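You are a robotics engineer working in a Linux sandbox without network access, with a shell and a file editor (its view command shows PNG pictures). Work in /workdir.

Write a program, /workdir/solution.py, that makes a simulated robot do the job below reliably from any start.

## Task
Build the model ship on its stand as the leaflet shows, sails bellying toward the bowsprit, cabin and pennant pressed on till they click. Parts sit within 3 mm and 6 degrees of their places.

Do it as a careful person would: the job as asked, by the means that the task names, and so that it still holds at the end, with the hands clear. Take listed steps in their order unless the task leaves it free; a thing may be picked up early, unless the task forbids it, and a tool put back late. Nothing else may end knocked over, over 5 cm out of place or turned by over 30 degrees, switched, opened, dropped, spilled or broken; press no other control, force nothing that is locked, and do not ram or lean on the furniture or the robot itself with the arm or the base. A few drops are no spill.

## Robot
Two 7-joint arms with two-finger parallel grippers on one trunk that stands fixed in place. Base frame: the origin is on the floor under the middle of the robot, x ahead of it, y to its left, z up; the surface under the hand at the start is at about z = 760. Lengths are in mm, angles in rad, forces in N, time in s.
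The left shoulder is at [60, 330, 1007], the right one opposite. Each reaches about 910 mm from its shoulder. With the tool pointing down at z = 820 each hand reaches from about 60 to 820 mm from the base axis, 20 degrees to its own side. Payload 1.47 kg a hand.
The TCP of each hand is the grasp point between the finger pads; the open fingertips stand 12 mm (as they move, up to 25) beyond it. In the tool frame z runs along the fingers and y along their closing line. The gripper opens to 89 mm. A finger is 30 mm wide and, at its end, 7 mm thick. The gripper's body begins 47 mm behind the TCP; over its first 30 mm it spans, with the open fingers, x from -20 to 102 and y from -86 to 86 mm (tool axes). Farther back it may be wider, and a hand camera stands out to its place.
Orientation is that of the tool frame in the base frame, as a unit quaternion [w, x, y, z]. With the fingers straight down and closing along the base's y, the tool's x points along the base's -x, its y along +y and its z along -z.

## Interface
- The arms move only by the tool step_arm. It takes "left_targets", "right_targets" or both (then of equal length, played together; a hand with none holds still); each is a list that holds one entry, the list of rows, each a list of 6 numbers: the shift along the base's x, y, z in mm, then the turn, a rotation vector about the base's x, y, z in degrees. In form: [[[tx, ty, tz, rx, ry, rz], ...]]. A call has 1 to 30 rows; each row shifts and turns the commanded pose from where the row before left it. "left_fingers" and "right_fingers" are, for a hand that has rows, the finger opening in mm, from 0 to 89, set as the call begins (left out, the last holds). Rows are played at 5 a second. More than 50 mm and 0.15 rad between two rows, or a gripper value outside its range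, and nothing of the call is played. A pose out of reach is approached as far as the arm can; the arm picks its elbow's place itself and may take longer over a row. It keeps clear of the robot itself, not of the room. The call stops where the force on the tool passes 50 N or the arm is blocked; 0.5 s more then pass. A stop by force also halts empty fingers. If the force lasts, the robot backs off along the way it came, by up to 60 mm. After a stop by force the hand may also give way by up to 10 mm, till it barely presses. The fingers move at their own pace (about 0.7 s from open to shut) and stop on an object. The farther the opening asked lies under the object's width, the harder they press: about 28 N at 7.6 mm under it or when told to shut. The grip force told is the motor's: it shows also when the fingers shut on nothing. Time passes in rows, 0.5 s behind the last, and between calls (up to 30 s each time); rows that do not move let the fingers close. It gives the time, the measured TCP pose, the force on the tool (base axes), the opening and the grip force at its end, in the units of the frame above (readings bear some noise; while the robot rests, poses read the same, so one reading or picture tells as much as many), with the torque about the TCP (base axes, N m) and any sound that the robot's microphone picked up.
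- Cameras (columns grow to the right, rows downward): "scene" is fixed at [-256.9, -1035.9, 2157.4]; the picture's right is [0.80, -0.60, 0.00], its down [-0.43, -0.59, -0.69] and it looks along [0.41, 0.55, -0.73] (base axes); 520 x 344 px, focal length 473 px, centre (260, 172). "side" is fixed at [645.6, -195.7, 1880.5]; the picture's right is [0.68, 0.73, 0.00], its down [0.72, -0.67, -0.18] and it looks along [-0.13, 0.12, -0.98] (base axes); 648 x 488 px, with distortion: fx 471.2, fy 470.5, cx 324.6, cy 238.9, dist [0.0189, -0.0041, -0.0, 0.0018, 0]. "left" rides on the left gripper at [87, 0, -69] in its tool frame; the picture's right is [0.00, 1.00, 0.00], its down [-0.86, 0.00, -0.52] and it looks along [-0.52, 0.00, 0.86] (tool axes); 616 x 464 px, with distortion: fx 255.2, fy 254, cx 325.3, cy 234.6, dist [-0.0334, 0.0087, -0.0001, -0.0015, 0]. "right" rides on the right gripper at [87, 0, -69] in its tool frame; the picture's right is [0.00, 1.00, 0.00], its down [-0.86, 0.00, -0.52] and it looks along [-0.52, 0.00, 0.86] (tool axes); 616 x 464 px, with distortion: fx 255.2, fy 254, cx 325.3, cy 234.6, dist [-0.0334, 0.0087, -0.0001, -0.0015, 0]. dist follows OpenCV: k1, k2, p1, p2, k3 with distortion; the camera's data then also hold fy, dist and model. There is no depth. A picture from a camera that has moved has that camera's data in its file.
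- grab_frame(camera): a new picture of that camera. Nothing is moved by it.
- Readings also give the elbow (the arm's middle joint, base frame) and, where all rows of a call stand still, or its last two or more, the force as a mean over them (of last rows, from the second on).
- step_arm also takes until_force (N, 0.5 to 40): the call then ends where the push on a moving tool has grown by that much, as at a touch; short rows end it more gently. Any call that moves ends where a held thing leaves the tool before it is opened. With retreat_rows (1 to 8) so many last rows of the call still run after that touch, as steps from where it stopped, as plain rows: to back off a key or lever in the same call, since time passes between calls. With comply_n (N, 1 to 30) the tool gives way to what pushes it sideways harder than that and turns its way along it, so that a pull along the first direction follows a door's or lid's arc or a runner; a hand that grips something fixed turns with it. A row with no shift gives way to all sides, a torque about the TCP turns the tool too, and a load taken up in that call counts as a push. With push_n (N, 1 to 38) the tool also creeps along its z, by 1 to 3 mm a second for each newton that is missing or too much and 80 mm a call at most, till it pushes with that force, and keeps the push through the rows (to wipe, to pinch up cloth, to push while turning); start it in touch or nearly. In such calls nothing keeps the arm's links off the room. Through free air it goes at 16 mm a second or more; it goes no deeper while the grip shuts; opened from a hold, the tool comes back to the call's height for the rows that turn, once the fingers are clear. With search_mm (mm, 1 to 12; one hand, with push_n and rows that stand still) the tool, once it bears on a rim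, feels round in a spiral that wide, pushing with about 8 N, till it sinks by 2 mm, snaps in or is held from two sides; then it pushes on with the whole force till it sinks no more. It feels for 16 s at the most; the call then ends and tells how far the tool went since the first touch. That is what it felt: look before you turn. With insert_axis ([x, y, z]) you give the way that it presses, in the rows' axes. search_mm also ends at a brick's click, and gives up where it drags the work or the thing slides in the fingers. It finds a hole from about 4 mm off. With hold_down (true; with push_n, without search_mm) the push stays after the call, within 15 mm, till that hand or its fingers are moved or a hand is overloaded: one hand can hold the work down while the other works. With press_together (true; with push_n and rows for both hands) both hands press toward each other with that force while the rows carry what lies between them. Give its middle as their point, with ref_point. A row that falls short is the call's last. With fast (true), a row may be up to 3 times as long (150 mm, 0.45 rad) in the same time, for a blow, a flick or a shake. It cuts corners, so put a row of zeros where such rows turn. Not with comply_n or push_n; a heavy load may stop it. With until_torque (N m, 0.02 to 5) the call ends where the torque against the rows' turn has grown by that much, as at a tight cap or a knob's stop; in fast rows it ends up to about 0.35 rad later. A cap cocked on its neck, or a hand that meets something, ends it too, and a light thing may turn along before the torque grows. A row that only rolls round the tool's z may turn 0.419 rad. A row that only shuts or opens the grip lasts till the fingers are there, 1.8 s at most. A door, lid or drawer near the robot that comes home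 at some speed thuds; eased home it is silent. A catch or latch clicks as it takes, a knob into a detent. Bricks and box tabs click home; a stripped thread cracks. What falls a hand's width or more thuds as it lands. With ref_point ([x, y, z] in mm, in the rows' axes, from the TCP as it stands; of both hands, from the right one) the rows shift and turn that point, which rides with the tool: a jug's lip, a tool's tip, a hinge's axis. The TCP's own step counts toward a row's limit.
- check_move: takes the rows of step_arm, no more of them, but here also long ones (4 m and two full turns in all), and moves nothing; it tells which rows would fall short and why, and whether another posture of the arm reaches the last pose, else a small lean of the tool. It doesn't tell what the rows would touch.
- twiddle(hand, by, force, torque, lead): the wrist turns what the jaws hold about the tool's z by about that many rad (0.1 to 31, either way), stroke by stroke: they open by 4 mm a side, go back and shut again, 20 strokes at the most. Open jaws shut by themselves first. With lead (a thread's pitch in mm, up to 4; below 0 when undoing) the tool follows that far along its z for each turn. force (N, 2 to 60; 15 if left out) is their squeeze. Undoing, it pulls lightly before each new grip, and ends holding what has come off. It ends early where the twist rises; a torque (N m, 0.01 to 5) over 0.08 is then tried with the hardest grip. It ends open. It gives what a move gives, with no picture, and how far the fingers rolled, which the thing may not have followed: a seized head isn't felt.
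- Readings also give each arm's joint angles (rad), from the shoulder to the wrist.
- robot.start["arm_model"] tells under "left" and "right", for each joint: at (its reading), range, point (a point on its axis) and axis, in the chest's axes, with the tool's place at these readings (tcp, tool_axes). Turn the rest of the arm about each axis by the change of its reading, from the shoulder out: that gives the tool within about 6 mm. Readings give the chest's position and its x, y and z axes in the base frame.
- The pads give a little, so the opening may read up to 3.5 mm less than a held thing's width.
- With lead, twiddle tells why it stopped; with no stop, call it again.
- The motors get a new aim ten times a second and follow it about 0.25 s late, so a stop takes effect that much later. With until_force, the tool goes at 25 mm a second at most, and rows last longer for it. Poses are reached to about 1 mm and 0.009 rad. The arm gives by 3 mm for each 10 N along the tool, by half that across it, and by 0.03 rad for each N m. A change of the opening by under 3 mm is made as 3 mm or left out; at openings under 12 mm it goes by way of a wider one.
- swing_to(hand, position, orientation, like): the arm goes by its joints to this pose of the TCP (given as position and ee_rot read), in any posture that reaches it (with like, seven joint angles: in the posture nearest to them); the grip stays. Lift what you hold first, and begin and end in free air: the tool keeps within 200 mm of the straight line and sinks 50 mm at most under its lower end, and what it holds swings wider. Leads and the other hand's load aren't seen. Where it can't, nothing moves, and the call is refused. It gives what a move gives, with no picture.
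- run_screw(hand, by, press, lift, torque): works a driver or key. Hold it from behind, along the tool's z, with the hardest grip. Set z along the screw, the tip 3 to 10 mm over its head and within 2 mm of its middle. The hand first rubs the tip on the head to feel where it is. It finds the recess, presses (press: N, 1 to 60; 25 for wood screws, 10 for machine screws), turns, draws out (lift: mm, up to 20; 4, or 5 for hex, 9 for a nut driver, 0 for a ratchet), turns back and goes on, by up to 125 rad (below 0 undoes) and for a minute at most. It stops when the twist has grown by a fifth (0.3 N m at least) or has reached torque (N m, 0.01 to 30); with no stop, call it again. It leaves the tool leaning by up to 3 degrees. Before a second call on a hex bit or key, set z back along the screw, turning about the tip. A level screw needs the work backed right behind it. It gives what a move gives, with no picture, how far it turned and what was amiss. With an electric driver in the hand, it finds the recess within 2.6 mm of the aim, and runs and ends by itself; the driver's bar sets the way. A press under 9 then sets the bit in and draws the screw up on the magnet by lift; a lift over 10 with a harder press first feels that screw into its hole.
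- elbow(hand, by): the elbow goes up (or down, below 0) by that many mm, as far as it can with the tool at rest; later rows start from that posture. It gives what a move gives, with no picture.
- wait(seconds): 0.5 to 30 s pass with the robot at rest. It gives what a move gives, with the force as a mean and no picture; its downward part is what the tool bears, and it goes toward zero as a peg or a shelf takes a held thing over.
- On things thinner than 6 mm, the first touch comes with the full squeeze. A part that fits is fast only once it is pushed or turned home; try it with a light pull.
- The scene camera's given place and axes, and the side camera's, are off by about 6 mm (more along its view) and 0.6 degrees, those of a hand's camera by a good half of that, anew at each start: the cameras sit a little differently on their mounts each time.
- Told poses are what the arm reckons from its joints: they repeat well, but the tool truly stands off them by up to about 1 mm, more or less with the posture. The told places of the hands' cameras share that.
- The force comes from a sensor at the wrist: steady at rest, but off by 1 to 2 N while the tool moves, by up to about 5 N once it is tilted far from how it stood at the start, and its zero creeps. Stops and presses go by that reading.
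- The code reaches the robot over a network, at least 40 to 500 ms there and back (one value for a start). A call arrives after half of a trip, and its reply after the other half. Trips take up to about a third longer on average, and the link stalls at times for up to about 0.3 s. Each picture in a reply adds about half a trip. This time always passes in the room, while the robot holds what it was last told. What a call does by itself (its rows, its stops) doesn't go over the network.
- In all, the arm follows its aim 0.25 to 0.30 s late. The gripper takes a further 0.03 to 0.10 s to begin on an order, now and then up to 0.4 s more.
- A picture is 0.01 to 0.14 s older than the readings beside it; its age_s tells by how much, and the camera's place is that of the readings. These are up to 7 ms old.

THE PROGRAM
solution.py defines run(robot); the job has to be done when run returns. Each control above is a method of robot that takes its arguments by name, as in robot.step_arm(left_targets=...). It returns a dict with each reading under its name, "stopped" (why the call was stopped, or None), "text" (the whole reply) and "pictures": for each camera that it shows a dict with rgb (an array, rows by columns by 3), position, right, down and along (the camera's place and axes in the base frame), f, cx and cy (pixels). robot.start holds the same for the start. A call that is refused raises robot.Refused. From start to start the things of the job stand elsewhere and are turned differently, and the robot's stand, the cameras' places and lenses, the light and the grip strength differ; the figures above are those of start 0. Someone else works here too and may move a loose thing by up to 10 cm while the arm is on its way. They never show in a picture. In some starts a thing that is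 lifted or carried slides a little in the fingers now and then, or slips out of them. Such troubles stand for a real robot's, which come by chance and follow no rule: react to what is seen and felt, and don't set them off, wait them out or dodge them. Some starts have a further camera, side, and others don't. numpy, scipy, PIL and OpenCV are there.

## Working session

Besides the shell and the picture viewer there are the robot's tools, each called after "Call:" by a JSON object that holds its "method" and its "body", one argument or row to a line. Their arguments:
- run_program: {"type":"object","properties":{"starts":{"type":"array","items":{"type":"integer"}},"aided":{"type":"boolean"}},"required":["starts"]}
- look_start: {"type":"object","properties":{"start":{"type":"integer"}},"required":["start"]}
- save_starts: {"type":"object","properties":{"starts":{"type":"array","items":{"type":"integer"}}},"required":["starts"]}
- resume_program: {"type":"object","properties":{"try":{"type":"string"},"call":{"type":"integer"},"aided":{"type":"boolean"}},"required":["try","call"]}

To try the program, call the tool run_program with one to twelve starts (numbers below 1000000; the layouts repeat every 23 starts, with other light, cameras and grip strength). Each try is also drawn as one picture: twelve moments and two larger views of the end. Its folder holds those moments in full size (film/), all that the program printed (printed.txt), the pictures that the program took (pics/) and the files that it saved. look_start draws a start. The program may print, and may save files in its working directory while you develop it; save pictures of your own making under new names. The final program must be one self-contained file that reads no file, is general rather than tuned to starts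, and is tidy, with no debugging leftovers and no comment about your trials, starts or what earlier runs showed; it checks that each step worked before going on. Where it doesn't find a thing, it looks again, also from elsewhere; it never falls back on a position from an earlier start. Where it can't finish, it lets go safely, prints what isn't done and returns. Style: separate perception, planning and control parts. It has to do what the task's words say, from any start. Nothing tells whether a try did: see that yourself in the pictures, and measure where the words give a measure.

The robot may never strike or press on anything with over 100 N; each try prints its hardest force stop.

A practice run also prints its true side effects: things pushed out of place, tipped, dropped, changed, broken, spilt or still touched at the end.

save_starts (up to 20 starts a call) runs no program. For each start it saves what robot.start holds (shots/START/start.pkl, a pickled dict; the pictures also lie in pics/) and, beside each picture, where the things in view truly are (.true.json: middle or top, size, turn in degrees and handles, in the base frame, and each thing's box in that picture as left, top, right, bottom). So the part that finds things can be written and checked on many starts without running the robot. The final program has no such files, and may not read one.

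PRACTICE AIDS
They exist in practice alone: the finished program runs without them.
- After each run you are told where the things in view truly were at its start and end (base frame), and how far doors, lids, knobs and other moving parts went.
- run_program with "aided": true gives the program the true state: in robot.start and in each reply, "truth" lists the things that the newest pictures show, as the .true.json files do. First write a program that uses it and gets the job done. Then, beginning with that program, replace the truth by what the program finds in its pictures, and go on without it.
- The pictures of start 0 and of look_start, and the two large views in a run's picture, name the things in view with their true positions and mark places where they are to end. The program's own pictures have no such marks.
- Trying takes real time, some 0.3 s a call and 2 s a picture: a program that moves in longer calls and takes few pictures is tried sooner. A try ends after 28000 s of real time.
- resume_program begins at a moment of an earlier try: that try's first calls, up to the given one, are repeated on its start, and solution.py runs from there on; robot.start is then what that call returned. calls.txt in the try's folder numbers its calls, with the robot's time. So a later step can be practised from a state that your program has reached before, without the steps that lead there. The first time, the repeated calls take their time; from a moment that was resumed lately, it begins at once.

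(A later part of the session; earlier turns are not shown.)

```bash
cd /workdir && ls && wc -l src/*.py dev_tail.py mock.py
```

```text
__pycache__
build.sh
calib_sift.py
data.py
dev_base.py
dev_tail.py
dv.py
ed.py
exp1.py
kin.py
label.py
label0.py
lg.sh
lib.py
m1.py
mkscene.py
mock.py
mount0.pkl
pal.py
pics
rs.py
runs
shots
solution.py
src
src_013
start0
t1.py
t10.py
t11.py
t12.py
t13.py
t14.py
t15.py
t16.py
t17.py
t18.py
t19.py
t2.py
t20.py
t3.py
t4.py
t5.py
t6.py
t7.py
t8.py
t9.py
truth.py
tune.py
v
vw.py
   215 src/a_geometry.py
   165 src/b_shapes.py
   301 src/c_vision.py
   154 src/c_vision2.py
   290 src/c_vision3.py
   631 src/d_planning.py
   114 src/e_control.py
   482 src/f_job.py
    85 dev_tail.py
    58 mock.py
  2495 total
```

```bash
cd /workdir && cat src/a_geometry.py src/b_shapes.py
```

```text
"""Builds the model ship on its stand with two arms and their hand cameras.

Parts of this file: geometry, the shapes of the things, perception, planning, control, the job.
Lengths are in mm, forces in N. A pose is a 4x4 matrix.
"""
import itertools
from collections import Counter
from contextlib import contextmanager, suppress
from dataclasses import dataclass, replace
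from functools import cached_property, lru_cache

import cv2
import numpy as np
from scipy.spatial import ConvexHull
from scipy.spatial.transform import Rotation

# ======================================================================================
# Geometry
# ======================================================================================

X, Y, Z = np.eye(3)
HANDS = ("left", "right")


def pose_of(axes=None, place=(0, 0, 0)):
    pose = np.eye(4)
    if axes is not None:
        pose[:3, :3] = axes
    pose[:3, 3] = place
    return pose


def shift(x=0.0, y=0.0, z=0.0):
    return pose_of(place=(x, y, z))


def turn(axis, degrees):
    return pose_of(Rotation.from_rotvec(np.asarray(axis) * np.radians(degrees)).as_matrix())


def inverse(pose):
    return np.linalg.inv(pose)


def carry(pose, points):
    return np.asarray(points) @ pose[:3, :3].T + pose[:3, 3]


def motion(step, pivot=(0, 0, 0)):
    """The pose that turns by step[3:] (rad) about the pivot and shifts by step[:3]."""
    axes = Rotation.from_rotvec(step[3:]).as_matrix()
    return pose_of(axes, step[:3] + pivot - axes @ pivot)


def step_between(start, end):
    """Shift of the origin and rotation vector (rad) that lead from one pose to another."""
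    spin = Rotation.from_matrix(end[:3, :3] @ start[:3, :3].T).as_rotvec()
    return np.r_[end[:3, 3] - start[:3, 3], spin]


def gap_between(start, end):
    """Distance and angle (degrees) between two poses."""
    step = step_between(start, end)
    return np.linalg.norm(step[:3]), np.degrees(np.linalg.norm(step[3:]))


def blend(start, end, share):
    return motion(step_between(start, end) * share, start[:3, 3]) @ start


def heading(pose):
    return np.degrees(np.arctan2(pose[1, 0], pose[0, 0]))


def lean(pose):
    return np.degrees(np.arccos(np.clip(pose[2, 2], -1, 1)))


def unit(vectors):
    return vectors / np.maximum(np.linalg.norm(vectors, axis=-1, keepdims=True), 1e-9)


def box(*spans):
    """Corner points of a box; each span is its limits, or half its size about zero."""
    return np.array(list(itertools.product(*[(-s, s) if np.isscalar(s) else s for s in spans])), float)


def lathe(profile, at=(0, 0, 0), sides=20):
    """Corner points of a turned body; the profile lists (height, radius)."""
    angles = np.arange(sides) * 2 * np.pi / sides
    grow = 2 / (1 + np.cos(np.pi / sides))
    return at + np.array([(grow * r * np.cos(a), grow * r * np.sin(a), z)
                          for z, r in profile for a in angles])


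def rod(start, end, start_radius, end_radius=None):
    along = np.subtract(end, start)
    axes = Rotation.align_vectors([along], [Z])[0].as_matrix()
    profile = [(0, start_radius), (np.linalg.norm(along), end_radius or start_radius)]
    return lathe(profile, sides=10) @ axes.T + start


@dataclass
class Piece:
    """A convex piece of one colour; exact tells from 0 to 1 how far its outline can be relied on."""
    name: str
    colour: str
    points: np.ndarray
    exact: float = 1.0


class Shape:
    """A rigid thing made of convex pieces."""

    def __init__(self, pieces):
        self.pieces = pieces
        planes, self.first_plane, ends, sides, owner = [], [], [], [], []
        for index, piece in enumerate(pieces):
            hull = ConvexHull(piece.points)
            _, kept, face = np.unique(hull.equations.round(4), axis=0,
                                      return_index=True, return_inverse=True)
            face = face.ravel() + len(planes)
            self.first_plane.append(len(planes))
            planes.extend(hull.equations[kept])
            for one, corners in enumerate(hull.simplices):
                for corner, other in enumerate(hull.neighbors[one]):
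                    if one < other and face[one] != face[other]:
                        ends.append(piece.points[np.delete(corners, corner)])
                        sides.append((face[one], face[other]))
                        owner.append(index)
        self.planes = np.array(planes, np.float32)
        self.edge_ends, self.edge_sides, self.edge_piece = map(np.array, (ends, sides, owner))
        self.exact = np.array([piece.exact for piece in pieces])
        self.corners = np.vstack([piece.points for piece in pieces])
        self.centre = (self.corners.min(0) + self.corners.max(0)) / 2
        self.half_size = self.corners.max(0) - self.centre
        self.radius = np.linalg.norm(self.corners - self.centre, axis=1).max()
        low, high = (np.array([end(piece.points, 0) for piece in pieces], np.float32) for end in (np.min, np.max))
        self.piece_centres, self.piece_halves = (low + high) / 2, (high - low) / 2

    def cast(self, origin, rays):
        """For rays from one origin: how far each goes till it hits, and which piece it hits."""
        reach = np.full(len(rays), np.inf)
        piece = np.zeros(len(rays), int)
        near = np.linalg.norm(np.cross(unit(rays), self.centre - origin), axis=1) < self.radius
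        if near.any():
            slope = rays[near].astype(np.float32) @ self.planes[:, :3].T
            slope[np.abs(slope) < 1e-9] = 1e-9
            cross = -(self.planes @ np.r_[origin, 1]).astype(np.float32) / slope
            enter = np.maximum.reduceat(np.where(slope < 0, cross, -np.inf), self.first_plane, axis=1)
            leave = np.minimum.reduceat(np.where(slope > 0, cross, np.inf), self.first_plane, axis=1)
            enter[(enter > leave) | (enter <= 0)] = np.inf
            reach[near], piece[near] = enter.min(1), enter.argmin(1)
        return reach, piece

    def distance(self, points):
        """How far points are from the thing at least; below zero inside it."""
        height = np.asarray(points, np.float32) @ self.planes[:, :3].T + self.planes[:, 3]
        return np.maximum.reduceat(height, self.first_plane, axis=1).min(1)

    @cached_property
    def wire(self):
        """Points along all edges."""
        spacing = max(2.0, self.radius / 45)
        points = np.vstack([np.linspace(start, end, int(np.linalg.norm(end - start) / spacing) + 2)
                            for start, end in self.edge_ends])
        thinned = np.unique((points / spacing).round(), axis=0, return_index=True)[1]
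        return np.vstack([points[thinned], self.corners[ConvexHull(self.corners).vertices]])

    def nearest(self, points, limit):
        """How near the points come to the thing, as far as that is under the limit."""
        points = points[(np.abs(points - self.centre) < self.half_size + limit).all(1)].astype(np.float32)
        outside = np.maximum(np.abs(points[:, None] - self.piece_centres) - self.piece_halves, 0)
        boxed = np.sqrt((outside ** 2).sum(-1))
        near = (boxed < limit).any(1)
        if not near.any():
            return limit
        height = np.maximum.reduceat(points[near] @ self.planes[:, :3].T + self.planes[:, 3], self.first_plane, axis=1)
        return min(np.where(height > 0, np.maximum(height, boxed[near]), height).min(), limit)

    def outline(self, eye, spacing):
        """Points on the pieces' silhouettes as seen from the eye, a given angle apart.

        Gives the points, the outward normals of the planes through the eye that touch the
        pieces there, and the pieces.
        """
        facing = self.planes @ np.r_[eye, 1] > 0
        chosen = (facing[self.edge_sides[:, 0]] != facing[self.edge_sides[:, 1]]) & (self.exact[self.edge_piece] > 0)
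        start, end = self.edge_ends[chosen].transpose(1, 0, 2)
        normal = np.cross(unit(start - eye), unit(end - eye))
        total = np.r_[0, np.cumsum(np.linalg.norm(normal, axis=1) + 1e-12)]
        at = np.arange(spacing / 2, total[-1], spacing)
        edge = np.searchsorted(total, at) - 1
        share = (at - total[edge]) / np.diff(total)[edge]
        outward = self.planes[self.edge_sides[chosen], :3].sum(1)
        normal = unit(normal) * np.sign((normal * outward).sum(1))[:, None]
        points = start[edge] + share[:, None] * (end - start)[edge]
        return points, normal[edge], self.edge_piece[chosen][edge]

    def skin(self, spacing):
        """Points all over the outer surface, with their normals and pieces."""
        random = np.random.default_rng(0)
        points, normals, owner = [], [], []
        for index, piece in enumerate(self.pieces):
            hull = ConvexHull(piece.points)
            corners = piece.points[hull.simplices]
            area = np.linalg.norm(np.cross(corners[:, 1] - corners[:, 0], corners[:, 2] - corners[:, 0]), axis=1)
            count = int(np.ceil(hull.area / spacing ** 2))
            face = random.choice(len(area), count, p=area / area.sum())
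            points.append(np.einsum("nc,ncd->nd", random.dirichlet(np.ones(3), count), corners[face]))
            normals.append(hull.equations[face, :3])
            owner.append(np.full(count, index))
        points, normals, owner = map(np.concatenate, (points, normals, owner))
        outer = self.distance(points + 0.3 * normals) > 0
        return points[outer], normals[outer], owner[outer]


# ======================================================================================
# The shapes of the things
# ======================================================================================

OPEN = 89.0
TABLE = 760.0
BOARD = TABLE + 9
KEEL = 35.04
DECK = 44.46
BRACE = -25.18
STUDS = {"cabin": -94.27, "bowsprit": 91.75}
MAST_HOLES = {"tall mast": 1.71, "middle mast": 50.69, "short mast": -47.24}
MAST_HEIGHTS = {"tall mast": 183.10, "middle mast": 148.02, "short mast": 113.13}
# Each sail: the height and half length of its yard, and the height of its foot.
SAILS = {"tall mast": [(73.77, 43.82, 37.98), (115.44, 35.80, 79.65), (157.05, 27.81, 121.33)],
         "middle mast": [(77.12, 40.74, 37.99), (122.06, 32.70, 82.99)],
         "short mast": [(87.13, 37.78, 38.15)]}
# Half the hull's beam at the deck, from stern to bow.
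DECK_LINE = np.array([(-125, 18.65), (-100, 22.38), (-70, 25.11), (-40, 26.24), (0, 26.51), (30, 26.31),
                      (50, 25.19), (70, 22.43), (90, 17.31), (110, 8.72), (125, 0.51)])


def post(half, base, tip, chamfer):
    """A square post with a chamfered tip."""
    shoulder = tip - np.sign(tip - base) * chamfer
    return np.vstack([box(half, half, (base, shoulder)), box(half - chamfer, half - chamfer, (tip,))])


def sheet(corners, half):
    return np.vstack([np.add(corners, half * Y), np.add(corners, -half * Y)])


def stand_shape():
    slab = 18.57
    pieces = [Piece("slab", "white", box(99.51, 41.97, (0, slab))),
              Piece("plate", "brass", box(40, (-42.9, -42), (3, 15)), 0)]
    for x, radius in ((-45.15, 2.82), (40.03, 4.31)):
        foot, waist, flange, top = 10.58, (26.35, 5.49), 10.39, 48.23
        for name, profile in (("foot", [(slab, foot), (22.28, foot), waist]),
                              ("flange", [waist, (34.68, flange), (KEEL, flange)]),
                              ("pin", [(KEEL, radius), (top - 2, radius), (top, radius - 1.5)])):
            pieces.append(Piece(name, "brass", lathe(profile, (x, 0, 0))))
    return Shape(pieces)


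def hull_ring(z, inset=0.0):
    """The hull's outline at a height."""
    length = np.interp(z, (0, 11, 26, 45), (0.81, 0.89, 0.96, 1))
    beam = np.interp(z, (0, 11, 26, 34, 45), (0.4, 0.72, 0.94, 0.99, 1))
    x, y = (DECK_LINE * (length, beam)).T
    x, y = np.clip(x, x[0] + inset, x[-1] - 2 * inset), np.maximum(y - inset * np.hypot(1, np.gradient(y, x)), 0)
    return np.c_[np.r_[x, x], np.r_[y, -y], np.full(2 * len(x), z)]


def hull_shape():
    bands = (("red", 0, 11), ("brown", 11, 26), ("white", 26, 34), ("brown", 34, DECK))
    pieces = [Piece("side", colour, np.vstack([hull_ring(low), hull_ring(high)]), 0) for colour, low, high in bands]
    deck = hull_ring(DECK, 0.85)
    pieces.append(Piece("deck", "oak", np.vstack([deck - 0.1 * Z, deck + 0.02 * Z])))
    hole = 5.26
    pieces += [Piece("hole", "black", box(hole, hole, 0.05) + (x, 0, DECK)) for x in MAST_HOLES.values()]
    pieces += [Piece("stud", "navy", post(6.02, 0, 8.16, 1.80) + (STUDS["cabin"], 0, DECK)),
               Piece("stud", "red", post(4.03, 0, 9.50, 1.40) + (STUDS["bowsprit"], 0, DECK))]
    return Shape(pieces)


def cabin_shape():
    eaves, wall, pitch = 21.76, 20.86, 12.97
    pieces = [Piece("walls", "navy", box(21.74, wall, (0, eaves))),
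              Piece("roof", "oak", box(23.57, 22.34, (eaves, 25.87))),
              Piece("socket", "black", box(6, 6, 0.05), 0)]
    window = box(4.36, wall + 0.2, (7.99, 17.39))
    return Shape(pieces + [Piece("window", "yellow", window + place * pitch * X) for place in (-1, 0, 1)])


def bowsprit_shape():
    spar_end, head, stay_end = (59.60, 0, 29.59), (7.83, 0, 59.43), (58.94, 0, 30.60)
    return Shape([Piece("block", "red", box((-11, 16.56), 8.84, (0, 16.48))),
                  Piece("spar", "brown", rod((12, 0, 9.93), spar_end, 3.02, 1.69)),
                  Piece("staff", "brown", rod((7.72, 0, 16), head, 0.62)),
                  Piece("stay", "brown", rod(stay_end, head, 0.70)),
                  Piece("jib", "cream", sheet([(58, 0, 31), (15, 0, 58), (18, 0, 18)], 0.4), 0)])


def pennant_shape():
    cap, staff, neck = 7.42, 1.69, 18.13
    flag = sheet([(1, 0, 25.42), (1, 0, 39.03), (30.11, 0, 32.63)], 0.17)
    return Shape([Piece("cap", "yellow", lathe([(0, cap), (13.23, cap), (neck, staff)])),
                  Piece("staff", "yellow", lathe([(neck - 1, staff), (39.34, staff)], sides=10)),
                  Piece("flag", "red", carry(turn(Z, 4), flag))])


def sail_pieces(top, half, foot):
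    """A sail under its yard as flat patches: three across, and three down with the stripe between."""
    drops = (0, 0.38, 0.63, 1)
    pieces = []
    for band, column in itertools.product(range(3), range(3)):
        across, drop = box(np.linspace(-1, 1, 4)[column:column + 2], drops[band:band + 2]).T
        belly = 6.50 + 12.92 * (1 - 0.61 * across ** 2) * np.sin(2.47 * drop)
        width = across * (half - 4.32 + 6.48 * drop)
        height = top - 1.54 + drop * (foot + 4.08 * (1 - across ** 2) - top)
        patch = np.c_[belly, width, height]
        pieces.append(Piece("sail", "red" if band == 1 else "cream", np.vstack([patch, patch + 0.3 * X]), 0.3))
    return pieces


def mast_shape(name):
    top, knob, collar = MAST_HEIGHTS[name], 8.00, 12.05
    knob_profile = [(top - 22.12, 3.90), (top - 17.95, knob), (top - 1, knob), (top, knob - 0.8)]
    pieces = [Piece("peg", "oak", post(5.05, 0, -16.85, 2.15)),
              Piece("collar", "brown", lathe([(0, collar), (2.82, collar), (5.34, 5)])),
              Piece("shaft", "brown", lathe([(5, 3.82), (top - 21, 3.16)])),
              Piece("knob", "white" if name == "tall mast" else "oak", lathe(knob_profile))]
    if name == "tall mast":
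        pin, tip = 2.85, top + 9.89
        pieces.append(Piece("pin", "brass", lathe([(top, pin), (tip - 1.5, pin), (tip, pin - 1)], sides=12)))
    rigging = []
    for height, half, foot in SAILS[name]:
        yard = rod(-half * Y, half * Y, 1.59) + (5.71, 0, height)
        rigging += [Piece("yard", "brown", yard)] + sail_pieces(height, half, foot)
    for piece in rigging:
        piece.points = carry(turn(Z, BRACE), piece.points)
    return Shape(pieces + rigging)


def board_shape():
    return Shape([Piece("board", "wood", box(154.39, 118.64, (0, BOARD - TABLE)))])


def fingertip(opening):
    """How far the fingertips stand beyond the TCP."""
    return np.sqrt(52 ** 2 - ((opening - 21) / 2) ** 2) - 27.3


@lru_cache(maxsize=None)
def gripper_shape(opening):
    tip, half = fingertip(opening), opening / 2
    pieces = [Piece("body", "white", np.vstack([box((-22, 28), 51, (-47,)), box(37, 51, (-80, -150))]), 0),
              Piece("plug", "black", box((-55, -30), 17, (-112, -78)), 0),
              Piece("camera", "black", np.vstack([box((73, 106), 15, (-95, -66)), box((37,), 15, (-125, -105))]), 0),
              Piece("wrist", "white", lathe([(-285, 40), (-150, 40)], sides=8), 0)]
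    pad = np.vstack([box(15, (half + 1.5, half + 8.00), (tip - 39, tip - 1.06)), box(13.90, (half,), (tip - 38, tip - 1.44))])
    back = box(6.69, (half + 6, half + 15.15), (tip - 45, tip - 9.61))
    knuckle = box(10, (half + 4, half + 20), (tip - 56, tip - 40))
    link = np.vstack([box(8, (half + 4, half + 20), (tip - 45,)), box(8, (10, 52 + 0.37 * opening), (-65, -42))])
    for side in (-1, 1):
        pieces += [Piece(name, "black", points * (1, side, 1), float(name in ("pad", "back")))
                   for name, points in (("pad", pad), ("back", back), ("knuckle", knuckle), ("link", link))]
    return Shape(pieces)


SHAPES = {"stand": stand_shape(), "hull": hull_shape(), "cabin": cabin_shape(), "bowsprit": bowsprit_shape(),
          "pennant": pennant_shape(), "board": board_shape(), **{name: mast_shape(name) for name in MAST_HOLES}}
# To the fingers, a sail fills the whole plane of its yard.
SOLIDS = {name: Shape(shape.pieces + [Piece("sail", "cream", carry(turn(Z, BRACE), box((4.1, 7), half + 2, (foot, top))))
                                      for top, half, foot in SAILS.get(name, ())]) for name, shape in SHAPES.items()}

# The parts in the leaflet's order: what each one goes onto, its pose there, and how deep it engages.
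ORDER = ("stand", "hull", "cabin", "bowsprit", "tall mast", "short mast", "middle mast", "pennant")
BASES = {**dict.fromkeys(ORDER[2:], "hull"), "hull": "stand", "pennant": "tall mast"}
SEATS = {"hull": shift(z=KEEL), "pennant": shift(z=MAST_HEIGHTS["tall mast"]),
         **{name: shift(x, 0, DECK) for name, x in {**STUDS, **MAST_HOLES}.items()}}
DEPTHS = {"stand": 0.0, "hull": 13.2, "cabin": 8.2, "bowsprit": 9.5, "pennant": 9.9, **dict.fromkeys(MAST_HOLES, 16.9)}
```

```bash
cd /workdir && cat src/c_vision.py src/c_vision2.py
```

```text
# ======================================================================================
# Perception
# ======================================================================================

# For each colour: a dim and a bright shade of it, and how far its two colour ratios stray.
PALETTE = {"white": ((153, 151, 151), (235, 240, 242), (0.07, 0.09)),
           "wood": ((128, 106, 71), (207, 187, 141), (0.05, 0.06)),
           "cloth": ((9, 40, 91), (18, 73, 151), (0.15, 0.07)),
           "oak": ((120, 80, 35), (200, 155, 80), (0.06, 0.10)),
           "brown": ((46, 24, 15), (103, 69, 55), (0.12, 0.13)),
           "red": ((130, 22, 16), (215, 54, 49), (0.21, 0.11)),
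           "navy": ((15, 13, 21), (42, 46, 84), (0.10, 0.19)),
           "black": ((5, 2, 1), (38, 36, 35), (0.14, 0.10)),
           "yellow": ((119, 77, 13), (223, 187, 52), (0.09, 0.24)),
           "brass": ((93, 56, 5), (175, 133, 34), (0.08, 0.21)),
           "cream": ((120, 103, 78), (215, 208, 184), (0.07, 0.09))}
COLOURS = list(PALETTE)
UNKNOWN = len(COLOURS)


def tone(rgb):
    """Brightness and two colour ratios, as logarithms, with the camera's soft highlights undone."""
    rgb = np.minimum(np.asarray(rgb, np.float32), 255)
    red, green, blue = np.moveaxis(np.log((rgb + 12) / np.sqrt(275 - rgb)), -1, 0)
    return np.stack([(red + green + blue) / 3, red - green, blue - green], -1)


DIM, BRIGHT = (tone([entry[k] for entry in PALETTE.values()]) for k in (0, 1))
RATIO_STRAY = np.array([entry[2] for entry in PALETTE.values()], np.float32)


def unlikeness(rgb, codes):
    """How many usual strays (squared) shades are off the colours with these codes."""
    off, half = tone(rgb) - (DIM + BRIGHT)[codes] / 2, (BRIGHT - DIM)[codes] / 2
    level = off[..., :1] / half[..., :1]
    ratios = (off - level.clip(-1.5, 1.5) * half)[..., 1:] / RATIO_STRAY[codes]
    return level[..., 0] ** 2 + (ratios ** 2).sum(-1)


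def colour_codes(shape):
    return np.array([COLOURS.index(piece.colour) for piece in shape.pieces])


class Camera:
    """A hand's camera, with what has been learnt about its seat and its colour cast."""

    def __init__(self, hand, picture, tool):
        self.hand, self.focal = hand, picture["f"]
        self.centre, self.size = np.array([picture["cx"], picture["cy"]]), picture["rgb"].shape[1::-1]
        lens, plain = (np.array([[self.focal, 0, picture["cx"]], [0, fy, picture["cy"]], [0, 0, 1]])
                       for fy in (picture.get("fy", self.focal), self.focal))
        self.maps = cv2.initUndistortRectifyMap(lens, np.array(picture.get("dist", [0.0] * 5)), None, plain,
                                                self.size, cv2.CV_32FC1)
        axes = Rotation.from_matrix(np.c_[picture["right"], picture["down"], picture["along"]]).as_matrix()
        self.seat = inverse(tool) @ pose_of(axes, picture["position"])
        self.error = np.zeros(6)
        self.certainty = np.diag(1 / np.array([3.0] * 3 + [0.006] * 3) ** 2)
        self.gain = np.ones(3)

    def balance(self, views):
        """Sets the colour gain so that cloth and boards get their usual colours."""
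        spots = box(np.arange(430, 760, 12), np.arange(-600, 600, 12), (TABLE,))
        shades = []
        for view in views:
            pixels = view.pixels(carry(inverse(view.eye()), spots))
            shades.append(view.sample(pixels[None, view.covers(pixels, 20)])[0])
        shades = np.vstack(shades)[:, None]
        ground = [COLOURS.index(colour) for colour in ("cloth", "wood", "white")]
        for step in (0.1, 0.03, 0.01):
            gains = self.gain * np.exp(step * box(range(-3, 4), (0,), range(-3, 4)))
            likeness = [np.log(((1 + unlikeness(shades * gain, ground) / 8) ** -4).sum(1) + 0.01).sum() for gain in gains]
            self.gain = gains[np.argmax(likeness)]


class View:
    """A picture without distortion, and where both hands were when it was taken."""

    def __init__(self, camera, rgb, tools, openings):
        self.camera, self.hand, self.tools, self.openings = camera, camera.hand, tools, openings
        self.focal, self.centre, self.size = camera.focal, camera.centre, camera.size
        self.image = cv2.remap(np.asarray(rgb, np.float32), *camera.maps, cv2.INTER_CUBIC,
                               borderMode=cv2.BORDER_REPLICATE).clip(0, 255)
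        self.stray = np.zeros(6)

    def tool(self, hand):
        """A tool's pose; the camera's own one with the arm's stray from its reading."""
        return self.tools[hand] @ motion(self.stray) if hand == self.hand else self.tools[hand]

    def eye(self):
        return self.tool(self.hand) @ self.camera.seat @ motion(self.camera.error)

    def pixels(self, points):
        """Where points of the camera's frame show."""
        return self.centre + self.focal * points[..., :2] / np.maximum(points[..., 2:], 1)

    def rays(self, pixels):
        return np.c_[(pixels - self.centre) / self.focal, np.ones(len(pixels))]

    def covers(self, pixels, margin):
        return ((pixels > margin) & (pixels < np.array(self.size) - 1 - margin)).all(-1)

    def sample(self, pixels):
        return cv2.remap(self.image, pixels.astype(np.float32), None, cv2.INTER_LINEAR,
                         borderMode=cv2.BORDER_REPLICATE)


@dataclass(eq=False)
class Body:
    """A thing at a pose: in the room, or in the tool frame of the hand that holds it."""
    shape: Shape
    pose: np.ndarray
    hand: str = None

    def seen_from(self, view):
        return inverse(view.eye()) @ (view.tool(self.hand) @ self.pose if self.hand else self.pose)


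def first_hits(view, bodies, pixels):
    """Depth, body and piece that the rays through these pixels meet first."""
    rays = view.rays(pixels)
    depth = np.full(len(rays), np.inf)
    owner, piece = np.full(len(rays), -1), np.zeros(len(rays), int)
    for index, body in enumerate(bodies):
        eye = inverse(body.seen_from(view))
        reach, hit = body.shape.cast(eye[:3, 3], rays @ eye[:3, :3].T)
        nearer = reach < depth
        depth[nearer], owner[nearer], piece[nearer] = reach[nearer], index, hit[nearer]
    return depth, owner, piece


class Outline:
    """The colour borders that a body should show in a view, and the borders found near them."""

    def __init__(self, view, body, others, spacing=3.0):
        self.view, self.body = view, body
        seen = body.seen_from(view)
        points, normals, pieces = body.shape.outline(inverse(seen)[:3, 3], spacing / view.focal)
        near = carry(seen, points)
        normals = unit((normals @ seen[:3, :3].T)[:, :2])
        pixels = view.pixels(near)
        keep = (near[:, 2] > 20) & view.covers(pixels, 4)
        points, normals, pieces, pixels, depth = (a[keep] for a in (points, normals, pieces, pixels, near[:, 2]))
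        bodies = [body] + others
        hits = first_hits(view, bodies, np.vstack([pixels + side * normals for side in (-0.3, 1.2, -2.5)]))
        depths, owners, hit_pieces = (a.reshape(3, -1) for a in hits)
        beyond, exact = np.full(len(points), UNKNOWN), np.zeros(len(points), bool)
        for index, other in enumerate(bodies):
            here = owners[1] == index
            beyond[here] = colour_codes(other.shape)[hit_pieces[1, here]]
            exact[here] = other.shape.exact[hit_pieces[1, here]] == 1
        inside = colour_codes(body.shape)[pieces]
        hidden = ((depths < depth - 3) & (owners != 0))[1:].any(0)
        keep = (owners[0] == 0) & (hit_pieces[0] == pieces) & (beyond != inside) & ~hidden
        self.points, self.normals, self.pieces, self.inside, self.beyond = (
            a[keep] for a in (points, normals, pieces, inside, np.where(exact, beyond, UNKNOWN)))
        self.targets = pixels[keep]
        self.trust = np.zeros(keep.sum())

    def match(self, span):
        """Looks across each border point, up to span pixels, for the border that suits best."""
        view = self.view
        if not len(self.points):
            return
        pixels = view.pixels(carry(self.body.seen_from(view), self.points))
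        steps = np.arange(-span - 2, span + 2.1, 0.5)
        line = pixels[:, None] + steps[:, None] * self.normals[:, None]
        along = (self.normals[:, ::-1] * (-1, 1))[:, None]
        rgb = sum(view.sample(line + side * along) for side in (-1, 0, 1)) * view.camera.gain / 3
        rise = np.linalg.norm(rgb[:, 2:] - rgb[:, :-2], axis=-1)[:, 2:-2]
        before, slope, after = rise[:, :-2], rise[:, 1:-1], rise[:, 2:]
        inner, outer = rgb[:, 1:-7], rgb[:, 7:-1]
        contrast = np.linalg.norm(inner - outer, axis=-1) / (np.linalg.norm(inner + outer, axis=-1) / 2 + 40)
        shades = (1, 2.5) if self.body.hand else (1,)
        own, own_outer = (np.min([unlikeness(side * shade, self.inside[:, None]) + shade - 1 for shade in shades], 0)
                          for side in (inner, outer))
        beyond = np.minimum(self.beyond, UNKNOWN - 1)[:, None]
        other = np.where(self.beyond[:, None] < UNKNOWN, unlikeness(outer, beyond), 0)
        suits = (1 + own / 25) ** -2 * (1 + other / 40) ** -1 / (1 + np.exp(np.clip((own - own_outer) / 3 - 1, -9, 9)))
        score = (slope > before) * (slope >= after) * suits * contrast ** 2 / (contrast ** 2 + 0.12 ** 2)
        rows = np.arange(len(score))
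        best = (score * np.exp(-(steps[4:-4] / span) ** 2)).argmax(1)
        bend = np.maximum((2 * slope - before - after)[rows, best], 1e-6)
        offset = steps[4:-4][best] + np.clip(0.25 * (after - before)[rows, best] / bend, -0.25, 0.25)
        self.targets = pixels + offset[:, None] * self.normals
        self.trust = score[rows, best]

    def misses(self):
        """How far the found borders are from the model's (pixels), the points as the camera sees them,
        and how a point's move changes its miss."""
        near = carry(self.body.seen_from(self.view), self.points)
        miss = ((self.targets - self.view.pixels(near)) * self.normals).sum(1)
        pull = np.c_[self.normals, -(self.normals * near[:, :2]).sum(1) / near[:, 2]] * self.view.focal / near[:, 2:]
        return miss, near, pull

    def agreement(self):
        """For each border point, from 0 to 1: whether the picture shows it where the model has it."""
        return np.minimum(2 * self.trust, 1) * np.exp(-(self.misses()[0] / 1.5) ** 2)


def leverage(points, pull, frame, pivot=(0, 0, 0)):
    """How the misses change with a motion in a frame, about a pivot of that frame."""
    return np.c_[pull @ frame[:3, :3], np.cross(points - carry(frame, pivot), pull) @ frame[:3, :3]]


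@dataclass
class Slack:
    """How far a body may be off its believed pose: shifts (mm) and turns (degrees) about a pivot."""
    shifts: tuple
    turns: tuple
    pivot: np.ndarray = None

    def weights(self):
        return 1 / np.r_[np.broadcast_to(self.shifts, 3), np.radians(np.broadcast_to(self.turns, 3))] ** 2


ARM_STRAY = Slack(0.5, 0.06)


def gripper(opening):
    return gripper_shape(OPEN if opening > OPEN - 1 else round(max(opening, 0) * 2) / 2)


def hands_in(view):
    return [Body(gripper(view.openings[hand]), np.eye(4), hand) for hand in HANDS]


def fit(views, movable, scenery=(), spans=(9, 6, 4, 3, 2), calibrate=False):
    """Moves bodies till their outlines lie on the borders in the views.

    movable maps each body to its slack. The arm's stray in each view is found along with them,
    and with calibrate the cameras' seats too. Gives the outlines as they end.
    """
    bodies = list(movable)
    cameras = list({view.hand: view.camera for view in views}.values()) if calibrate else []
    slot = {id(item): slice(6 * i, 6 * i + 6) for i, item in enumerate(bodies + list(views) + cameras)}
    size = 6 * len(slot)
    pivots = {body: carry(body.pose, body.shape.centre) if slack.pivot is None else slack.pivot
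              for body, slack in movable.items()}
    prior, moved = np.zeros((size, size)), np.zeros(size)
    for item, weights in ([(body, np.diag(movable[body].weights())) for body in bodies]
                          + [(view, np.diag(ARM_STRAY.weights())) for view in views]
                          + [(camera, camera.certainty) for camera in cameras]):
        prior[slot[id(item)], slot[id(item)]] = weights
    for view in views:
        view.stray = np.zeros(6)
    for span in spans:
        outlines = []
        for view in views:
            present = bodies + list(scenery) + hands_in(view)
            measured = bodies + [body for body in present[-2:] if calibrate and body.hand == view.hand]
            outlines += [Outline(view, body, [other for other in present if other is not body]) for body in measured]
        for outline in outlines:
            outline.match(span)
        for _ in range(3):
            system, goal = prior.copy(), -prior @ moved
            for outline in outlines:
                view, body = outline.view, outline.body
                miss, points, pull = outline.misses()
                rows = np.zeros((len(miss), size))
                room = inverse(view.eye())
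                if body in movable:
                    frame = room @ view.tool(body.hand) if body.hand else room
                    rows[:, slot[id(body)]] = leverage(points, pull, frame, pivots[body] + moved[slot[id(body)]][:3])
                if body.hand != view.hand:
                    rows[:, slot[id(view)]] = -leverage(points, pull, room @ view.tool(view.hand))
                if calibrate:
                    rows[:, slot[id(view.camera)]] = -leverage(points, pull, np.eye(4))
                weight = outline.trust * body.shape.exact[outline.pieces] / (1 + (miss / (0.3 * span)) ** 2) ** 2 / (0.35 * span) ** 2
                if body not in movable:
                    weight /= len(views)
                system += rows.T @ (rows * weight[:, None])
                goal += rows.T @ (miss * weight)
            step = np.linalg.solve(system, goal)
            for body in bodies:
                body.pose = motion(step[slot[id(body)]], pivots[body] + moved[slot[id(body)]][:3]) @ body.pose
            for view in views:
                view.stray = view.stray + step[slot[id(view)]]
            for camera in cameras:
                camera.error = camera.error + step[slot[id(camera)]]
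            moved += step
    for camera in cameras:
        camera.certainty = np.linalg.inv(np.linalg.inv(system)[slot[id(camera)], slot[id(camera)]])
    return outlines


def agreement(outlines):
    """The share of the outlines' points that the pictures bear out, and how many there are."""
    points = np.concatenate([outline.agreement() for outline in outlines] + [[]])
    return points.sum() / (len(points) + 5), len(points)


def calibrate_on_fingers(camera, views):
    """Finds how a camera sits on its hand from where its open fingers show."""
    unsure, trials = camera.certainty, []
    for start in itertools.product((-4, 0, 4), (-4, 0, 4), (-7, 0, 7)):
        camera.error, camera.certainty = np.r_[start, 0.0, 0.0, 0.0], unsure
        trials.append((agreement(fit(views[:2], {}, spans=(8, 5, 3), calibrate=True))[0], camera.error))
    camera.error, camera.certainty = max(trials, key=lambda trial: trial[0])[1] * (1, 1, 1, 0, 0, 0), unsure
    fit(views, {}, spans=(5, 3, 2), calibrate=True)


def colour_evidence(view, known, patch):
    """For each pixel of the halved picture and each colour: how much it speaks for that colour.

    Colours count little where they spread much wider than patch (mm), and pixels that the
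    hands or known things account for speak for nothing.
    """
    levels = np.arange(4, 256, 8, dtype=np.float32)
    shades = np.stack(np.meshgrid(levels, levels, levels, indexing="ij"), -1)[..., None, :]
    likeness = (1 + unlikeness(shades * view.camera.gain, np.arange(UNKNOWN)) / 8) ** -4
    ground = np.isin(COLOURS, ("wood", "cloth", "white"))
    rivals = (likeness * ground).sum(-1, keepdims=True) - likeness * ground + 0.02
    table = (likeness / (likeness + rivals)).astype(np.float32)
    half = (view.size[0] // 2, view.size[1] // 2)
    shares = table[tuple(np.moveaxis(view.image.astype(np.uint8) // 8, -1, 0))]
    shares = shares.reshape(half[1], 2, half[0], 2, -1).mean((1, 3))
    width = int(2 * patch * view.focal / max(view.eye()[2, 3] - TABLE, 100)) | 1
    evidence = shares - np.maximum(cv2.blur(shares, (width, width)), 0.25)
    filled = np.zeros((UNKNOWN + 1,) + half[::-1], np.uint8)
    for body in known + hands_in(view):
        for piece in body.shape.pieces:
            points = carry(body.seen_from(view), piece.points)
            if points[:, 2].min() > 10:
                layer = filled[UNKNOWN if body.hand else COLOURS.index(piece.colour)]
                cv2.fillConvexPoly(layer, cv2.convexHull((view.pixels(points) / 2).astype(np.int32)), 1)
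    explained = (np.moveaxis(filled[:UNKNOWN], 0, -1) * shares).max(-1) > 0.3
    evidence[explained | (filled[UNKNOWN] > 0)] = -0.05
    return evidence


class Probes:
    """Points on a shape, spread evenly over its colours, at which pictures are asked for those colours."""

    def __init__(self, shape, count=120):
        points, normals, pieces = shape.skin(shape.radius / 40)
        codes = colour_codes(shape)[pieces]
        weight = np.bincount(codes)[codes] ** -0.6 * np.maximum(shape.exact[pieces], 0.3)
        chosen = np.random.default_rng(0).choice(len(points), count, replace=False, p=weight / weight.sum())
        self.points, self.normals, self.codes = points[chosen], normals[chosen], codes[chosen]
        self.ways = unit(np.array([way for way in itertools.product((-1, 0, 1), repeat=3) if any(way)], float))
        self.shown = np.array([shape.cast(shape.centre + 400 * way, self.points - shape.centre - 400 * way)[0] > 0.995
                               for way in self.ways]) & (self.ways @ self.normals.T > 0.15)

    def score(self, axes, places, views, maps, count):
        total, seen = np.zeros(len(axes)), np.zeros(len(axes))
        points, codes = self.points[:count].T.astype(np.float32), self.codes[:count]
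        for view, evidence in zip(views, maps):
            room = inverse(view.eye())
            turned, origins = room[:3, :3] @ axes, carry(room, places)
            here = np.flatnonzero((origins[:, 2] > 30) & view.covers(view.pixels(origins), -100))
            turned, origins = turned[here].astype(np.float32), origins[here].astype(np.float32)
            near = (turned.reshape(-1, 3) @ points).reshape(len(here), 3, count) + origins[..., None]
            scale = np.float32(view.focal / 2) / np.maximum(near[:, 2], 1)
            column, row = ((near[:, k] * scale + np.float32(view.centre[k] / 2 + 0.25)).astype(np.int32) for k in (0, 1))
            height, width = evidence.shape[:2]
            shown = self.shown[(-np.einsum("nij,ni->nj", turned, origins) @ self.ways.T).argmax(1), :count]
            inside = (column >= 0) & (column < width) & (row >= 0) & (row < height)
            found = evidence[row.clip(0, height - 1), column.clip(0, width - 1), codes]
            total[here] += (found * (shown & inside)).sum(1) / (shown.sum(1) + 0.1 * count)
            seen[here] += (shown & inside).sum(1) / (shown.sum(1) + 1)
        return total / (seen + 0.7)


def random_attitudes(random, count, rest, wobble):
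    """Orientations near a resting one, at any heading; wobble is how far they stray (degrees)."""
    spin = Rotation.from_rotvec(np.outer(random.uniform(-np.pi, np.pi, count), Z))
    stray = Rotation.from_rotvec(random.normal(size=(count, 3)) * np.radians(wobble) * (1, 1, 0))
    return (spin * stray).as_matrix() @ rest[:3, :3]


def distinct(axes, places, scores, count, apart=10.0):
    """The indices of the best poses that differ from each other."""
    chosen = []
    for index in np.argsort(-scores)[:600]:
        same = ((np.linalg.norm(places[chosen] - places[index], axis=1) < apart)
                & ((axes[chosen] * axes[index]).sum((1, 2)) > 2.8))
        if not same.any() and len(chosen) < count:
            chosen.append(index)
    return chosen


@dataclass
class Habit:
    """How a thing tends to lie about: its telling colours, the size of their patches, its resting
    attitudes, each with its wobble (degrees), and the heights of its lowest point."""
    colours: tuple
    patch: float
    rests: list
    heights: tuple = (TABLE - 1, BOARD + 3)


def within(points, region, margin=0.0):
    return ((points[..., :2] > np.subtract(region[0], margin)) & (points[..., :2] < np.add(region[1], margin))).all(-1)


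def search(views, shape, habit, region, known=(), tries=120000, count=8):
    """The poses at which a thing's colours suit the views best; region is two corners about its middle."""
    random = np.random.default_rng(1)
    probes = Probes(shape)
    sharp = [colour_evidence(view, list(known), habit.patch) for view in views]
    soft = [cv2.GaussianBlur(cv2.dilate(evidence, np.ones((3, 3))), (0, 0), 1) for evidence in sharp]
    rim = shape.corners[ConvexHull(shape.corners).vertices]
    all_axes, all_places = [np.zeros((0, 3, 3))], [np.zeros((0, 3))]
    share = tries // (len(views) * len(habit.colours) * len(habit.rests))
    for (view, evidence), colour in itertools.product(zip(views, sharp), habit.colours):
        eye, code = view.eye(), COLOURS.index(colour)
        rows, columns = np.nonzero(evidence[..., code] > 0.2)
        rays = view.rays(2.0 * np.c_[columns, rows] + 0.5) @ eye[:3, :3].T
        down = rays[:, 2] < -0.2
        ground = eye[:3, 3] + rays[down] * (BOARD + 20 - eye[2, 3]) / rays[down, 2:]
        rays = rays[down][within(ground, region, shape.radius)]
        for rest, wobble in habit.rests if len(rays) else ():
            axes = random_attitudes(random, share, rest, wobble)
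            arm = np.einsum("nij,nj->ni", axes, random.choice(probes.points[probes.codes == code], share))
            height = random.uniform(*habit.heights, share) - (axes[:, 2] @ rim.T).min(1) + arm[:, 2]
            ray = random.choice(rays, share)
            all_axes.append(axes)
            all_places.append(eye[:3, 3] + ray * ((height - eye[2, 3]) / ray[:, 2])[:, None] - arm)
    axes, places = np.vstack(all_axes), np.vstack(all_places)
    allowed = within(places + axes @ shape.centre, region)
    if not allowed.any():
        return []
    axes, places = axes[allowed], places[allowed]
    chosen = distinct(axes, places + axes @ shape.centre, probes.score(axes, places, views, soft, 50), 40)
    axes, places = axes[chosen], places[chosen]
    tilt = min(1.0, max(wobble for _, wobble in habit.rests) / 5)
    for size in (6, 5, 4, 3, 3, 2.5, 2, 1.5, 1.5, 1):
        jitter = random.normal(size=(len(axes), 60, 6)) * size * random.uniform(0, 1, (len(axes), 60, 1))
        jitter[:, 0] = 0
        spin = jitter[..., 3:] * (tilt, tilt, 1) / np.minimum(shape.radius, 40)
        new_axes = Rotation.from_rotvec(spin.reshape(-1, 3)).as_matrix() @ np.repeat(axes, 60, 0)
        middles = (places + axes @ shape.centre)[:, None] + jitter[..., :3]
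        new_places = middles.reshape(-1, 3) - new_axes @ shape.centre
        lowest = new_places[:, 2] + (new_axes[:, 2] @ rim.T).min(1)
        new_places[:, 2] += lowest.clip(*habit.heights) - lowest
        scores = probes.score(new_axes, new_places, views, soft if size > 3 else sharp, len(probes.points))
        best = scores.reshape(-1, 60).argmax(1) + 60 * np.arange(len(axes))
        axes, places, scores = new_axes[best], new_places[best], scores[best]
    middles = places + axes @ shape.centre
    return [(pose_of(axes[i], places[i]), scores[i])
            for i in distinct(axes, middles, scores, count) if within(middles[i], region, 10)]


UPRIGHT = np.eye(4)
FACES = [UPRIGHT, turn(Y, 180)] + [turn(Y, 90) @ turn(Z, spin) for spin in (0, 90, 180, 270)]
SAILS_DOWN = turn(Y, 90) @ turn(Z, -BRACE)
ON_ITS_SIDE = [(turn(Y, 90) @ turn(Z, spin), 12) for spin in (-90, 90, 180)]
HABITS = {"stand": Habit(("brass",), 150, [(UPRIGHT, 0)], (TABLE, TABLE)),
          "hull": Habit(("oak",), 100, [(UPRIGHT, 0)], (BOARD, BOARD)),
          "cabin": Habit(("oak", "navy"), 50, [(UPRIGHT, 6)]),
          "bowsprit": Habit(("red",), 25, [(UPRIGHT, 4)]),
          "pennant": Habit(("yellow", "red"), 20, [(UPRIGHT, 0), (UPRIGHT, 4)] + ON_ITS_SIDE),
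          **{name: Habit(("brown",), 20, [(SAILS_DOWN, 12)], (TABLE - 6, BOARD + 20)) for name in MAST_HOLES}}
```

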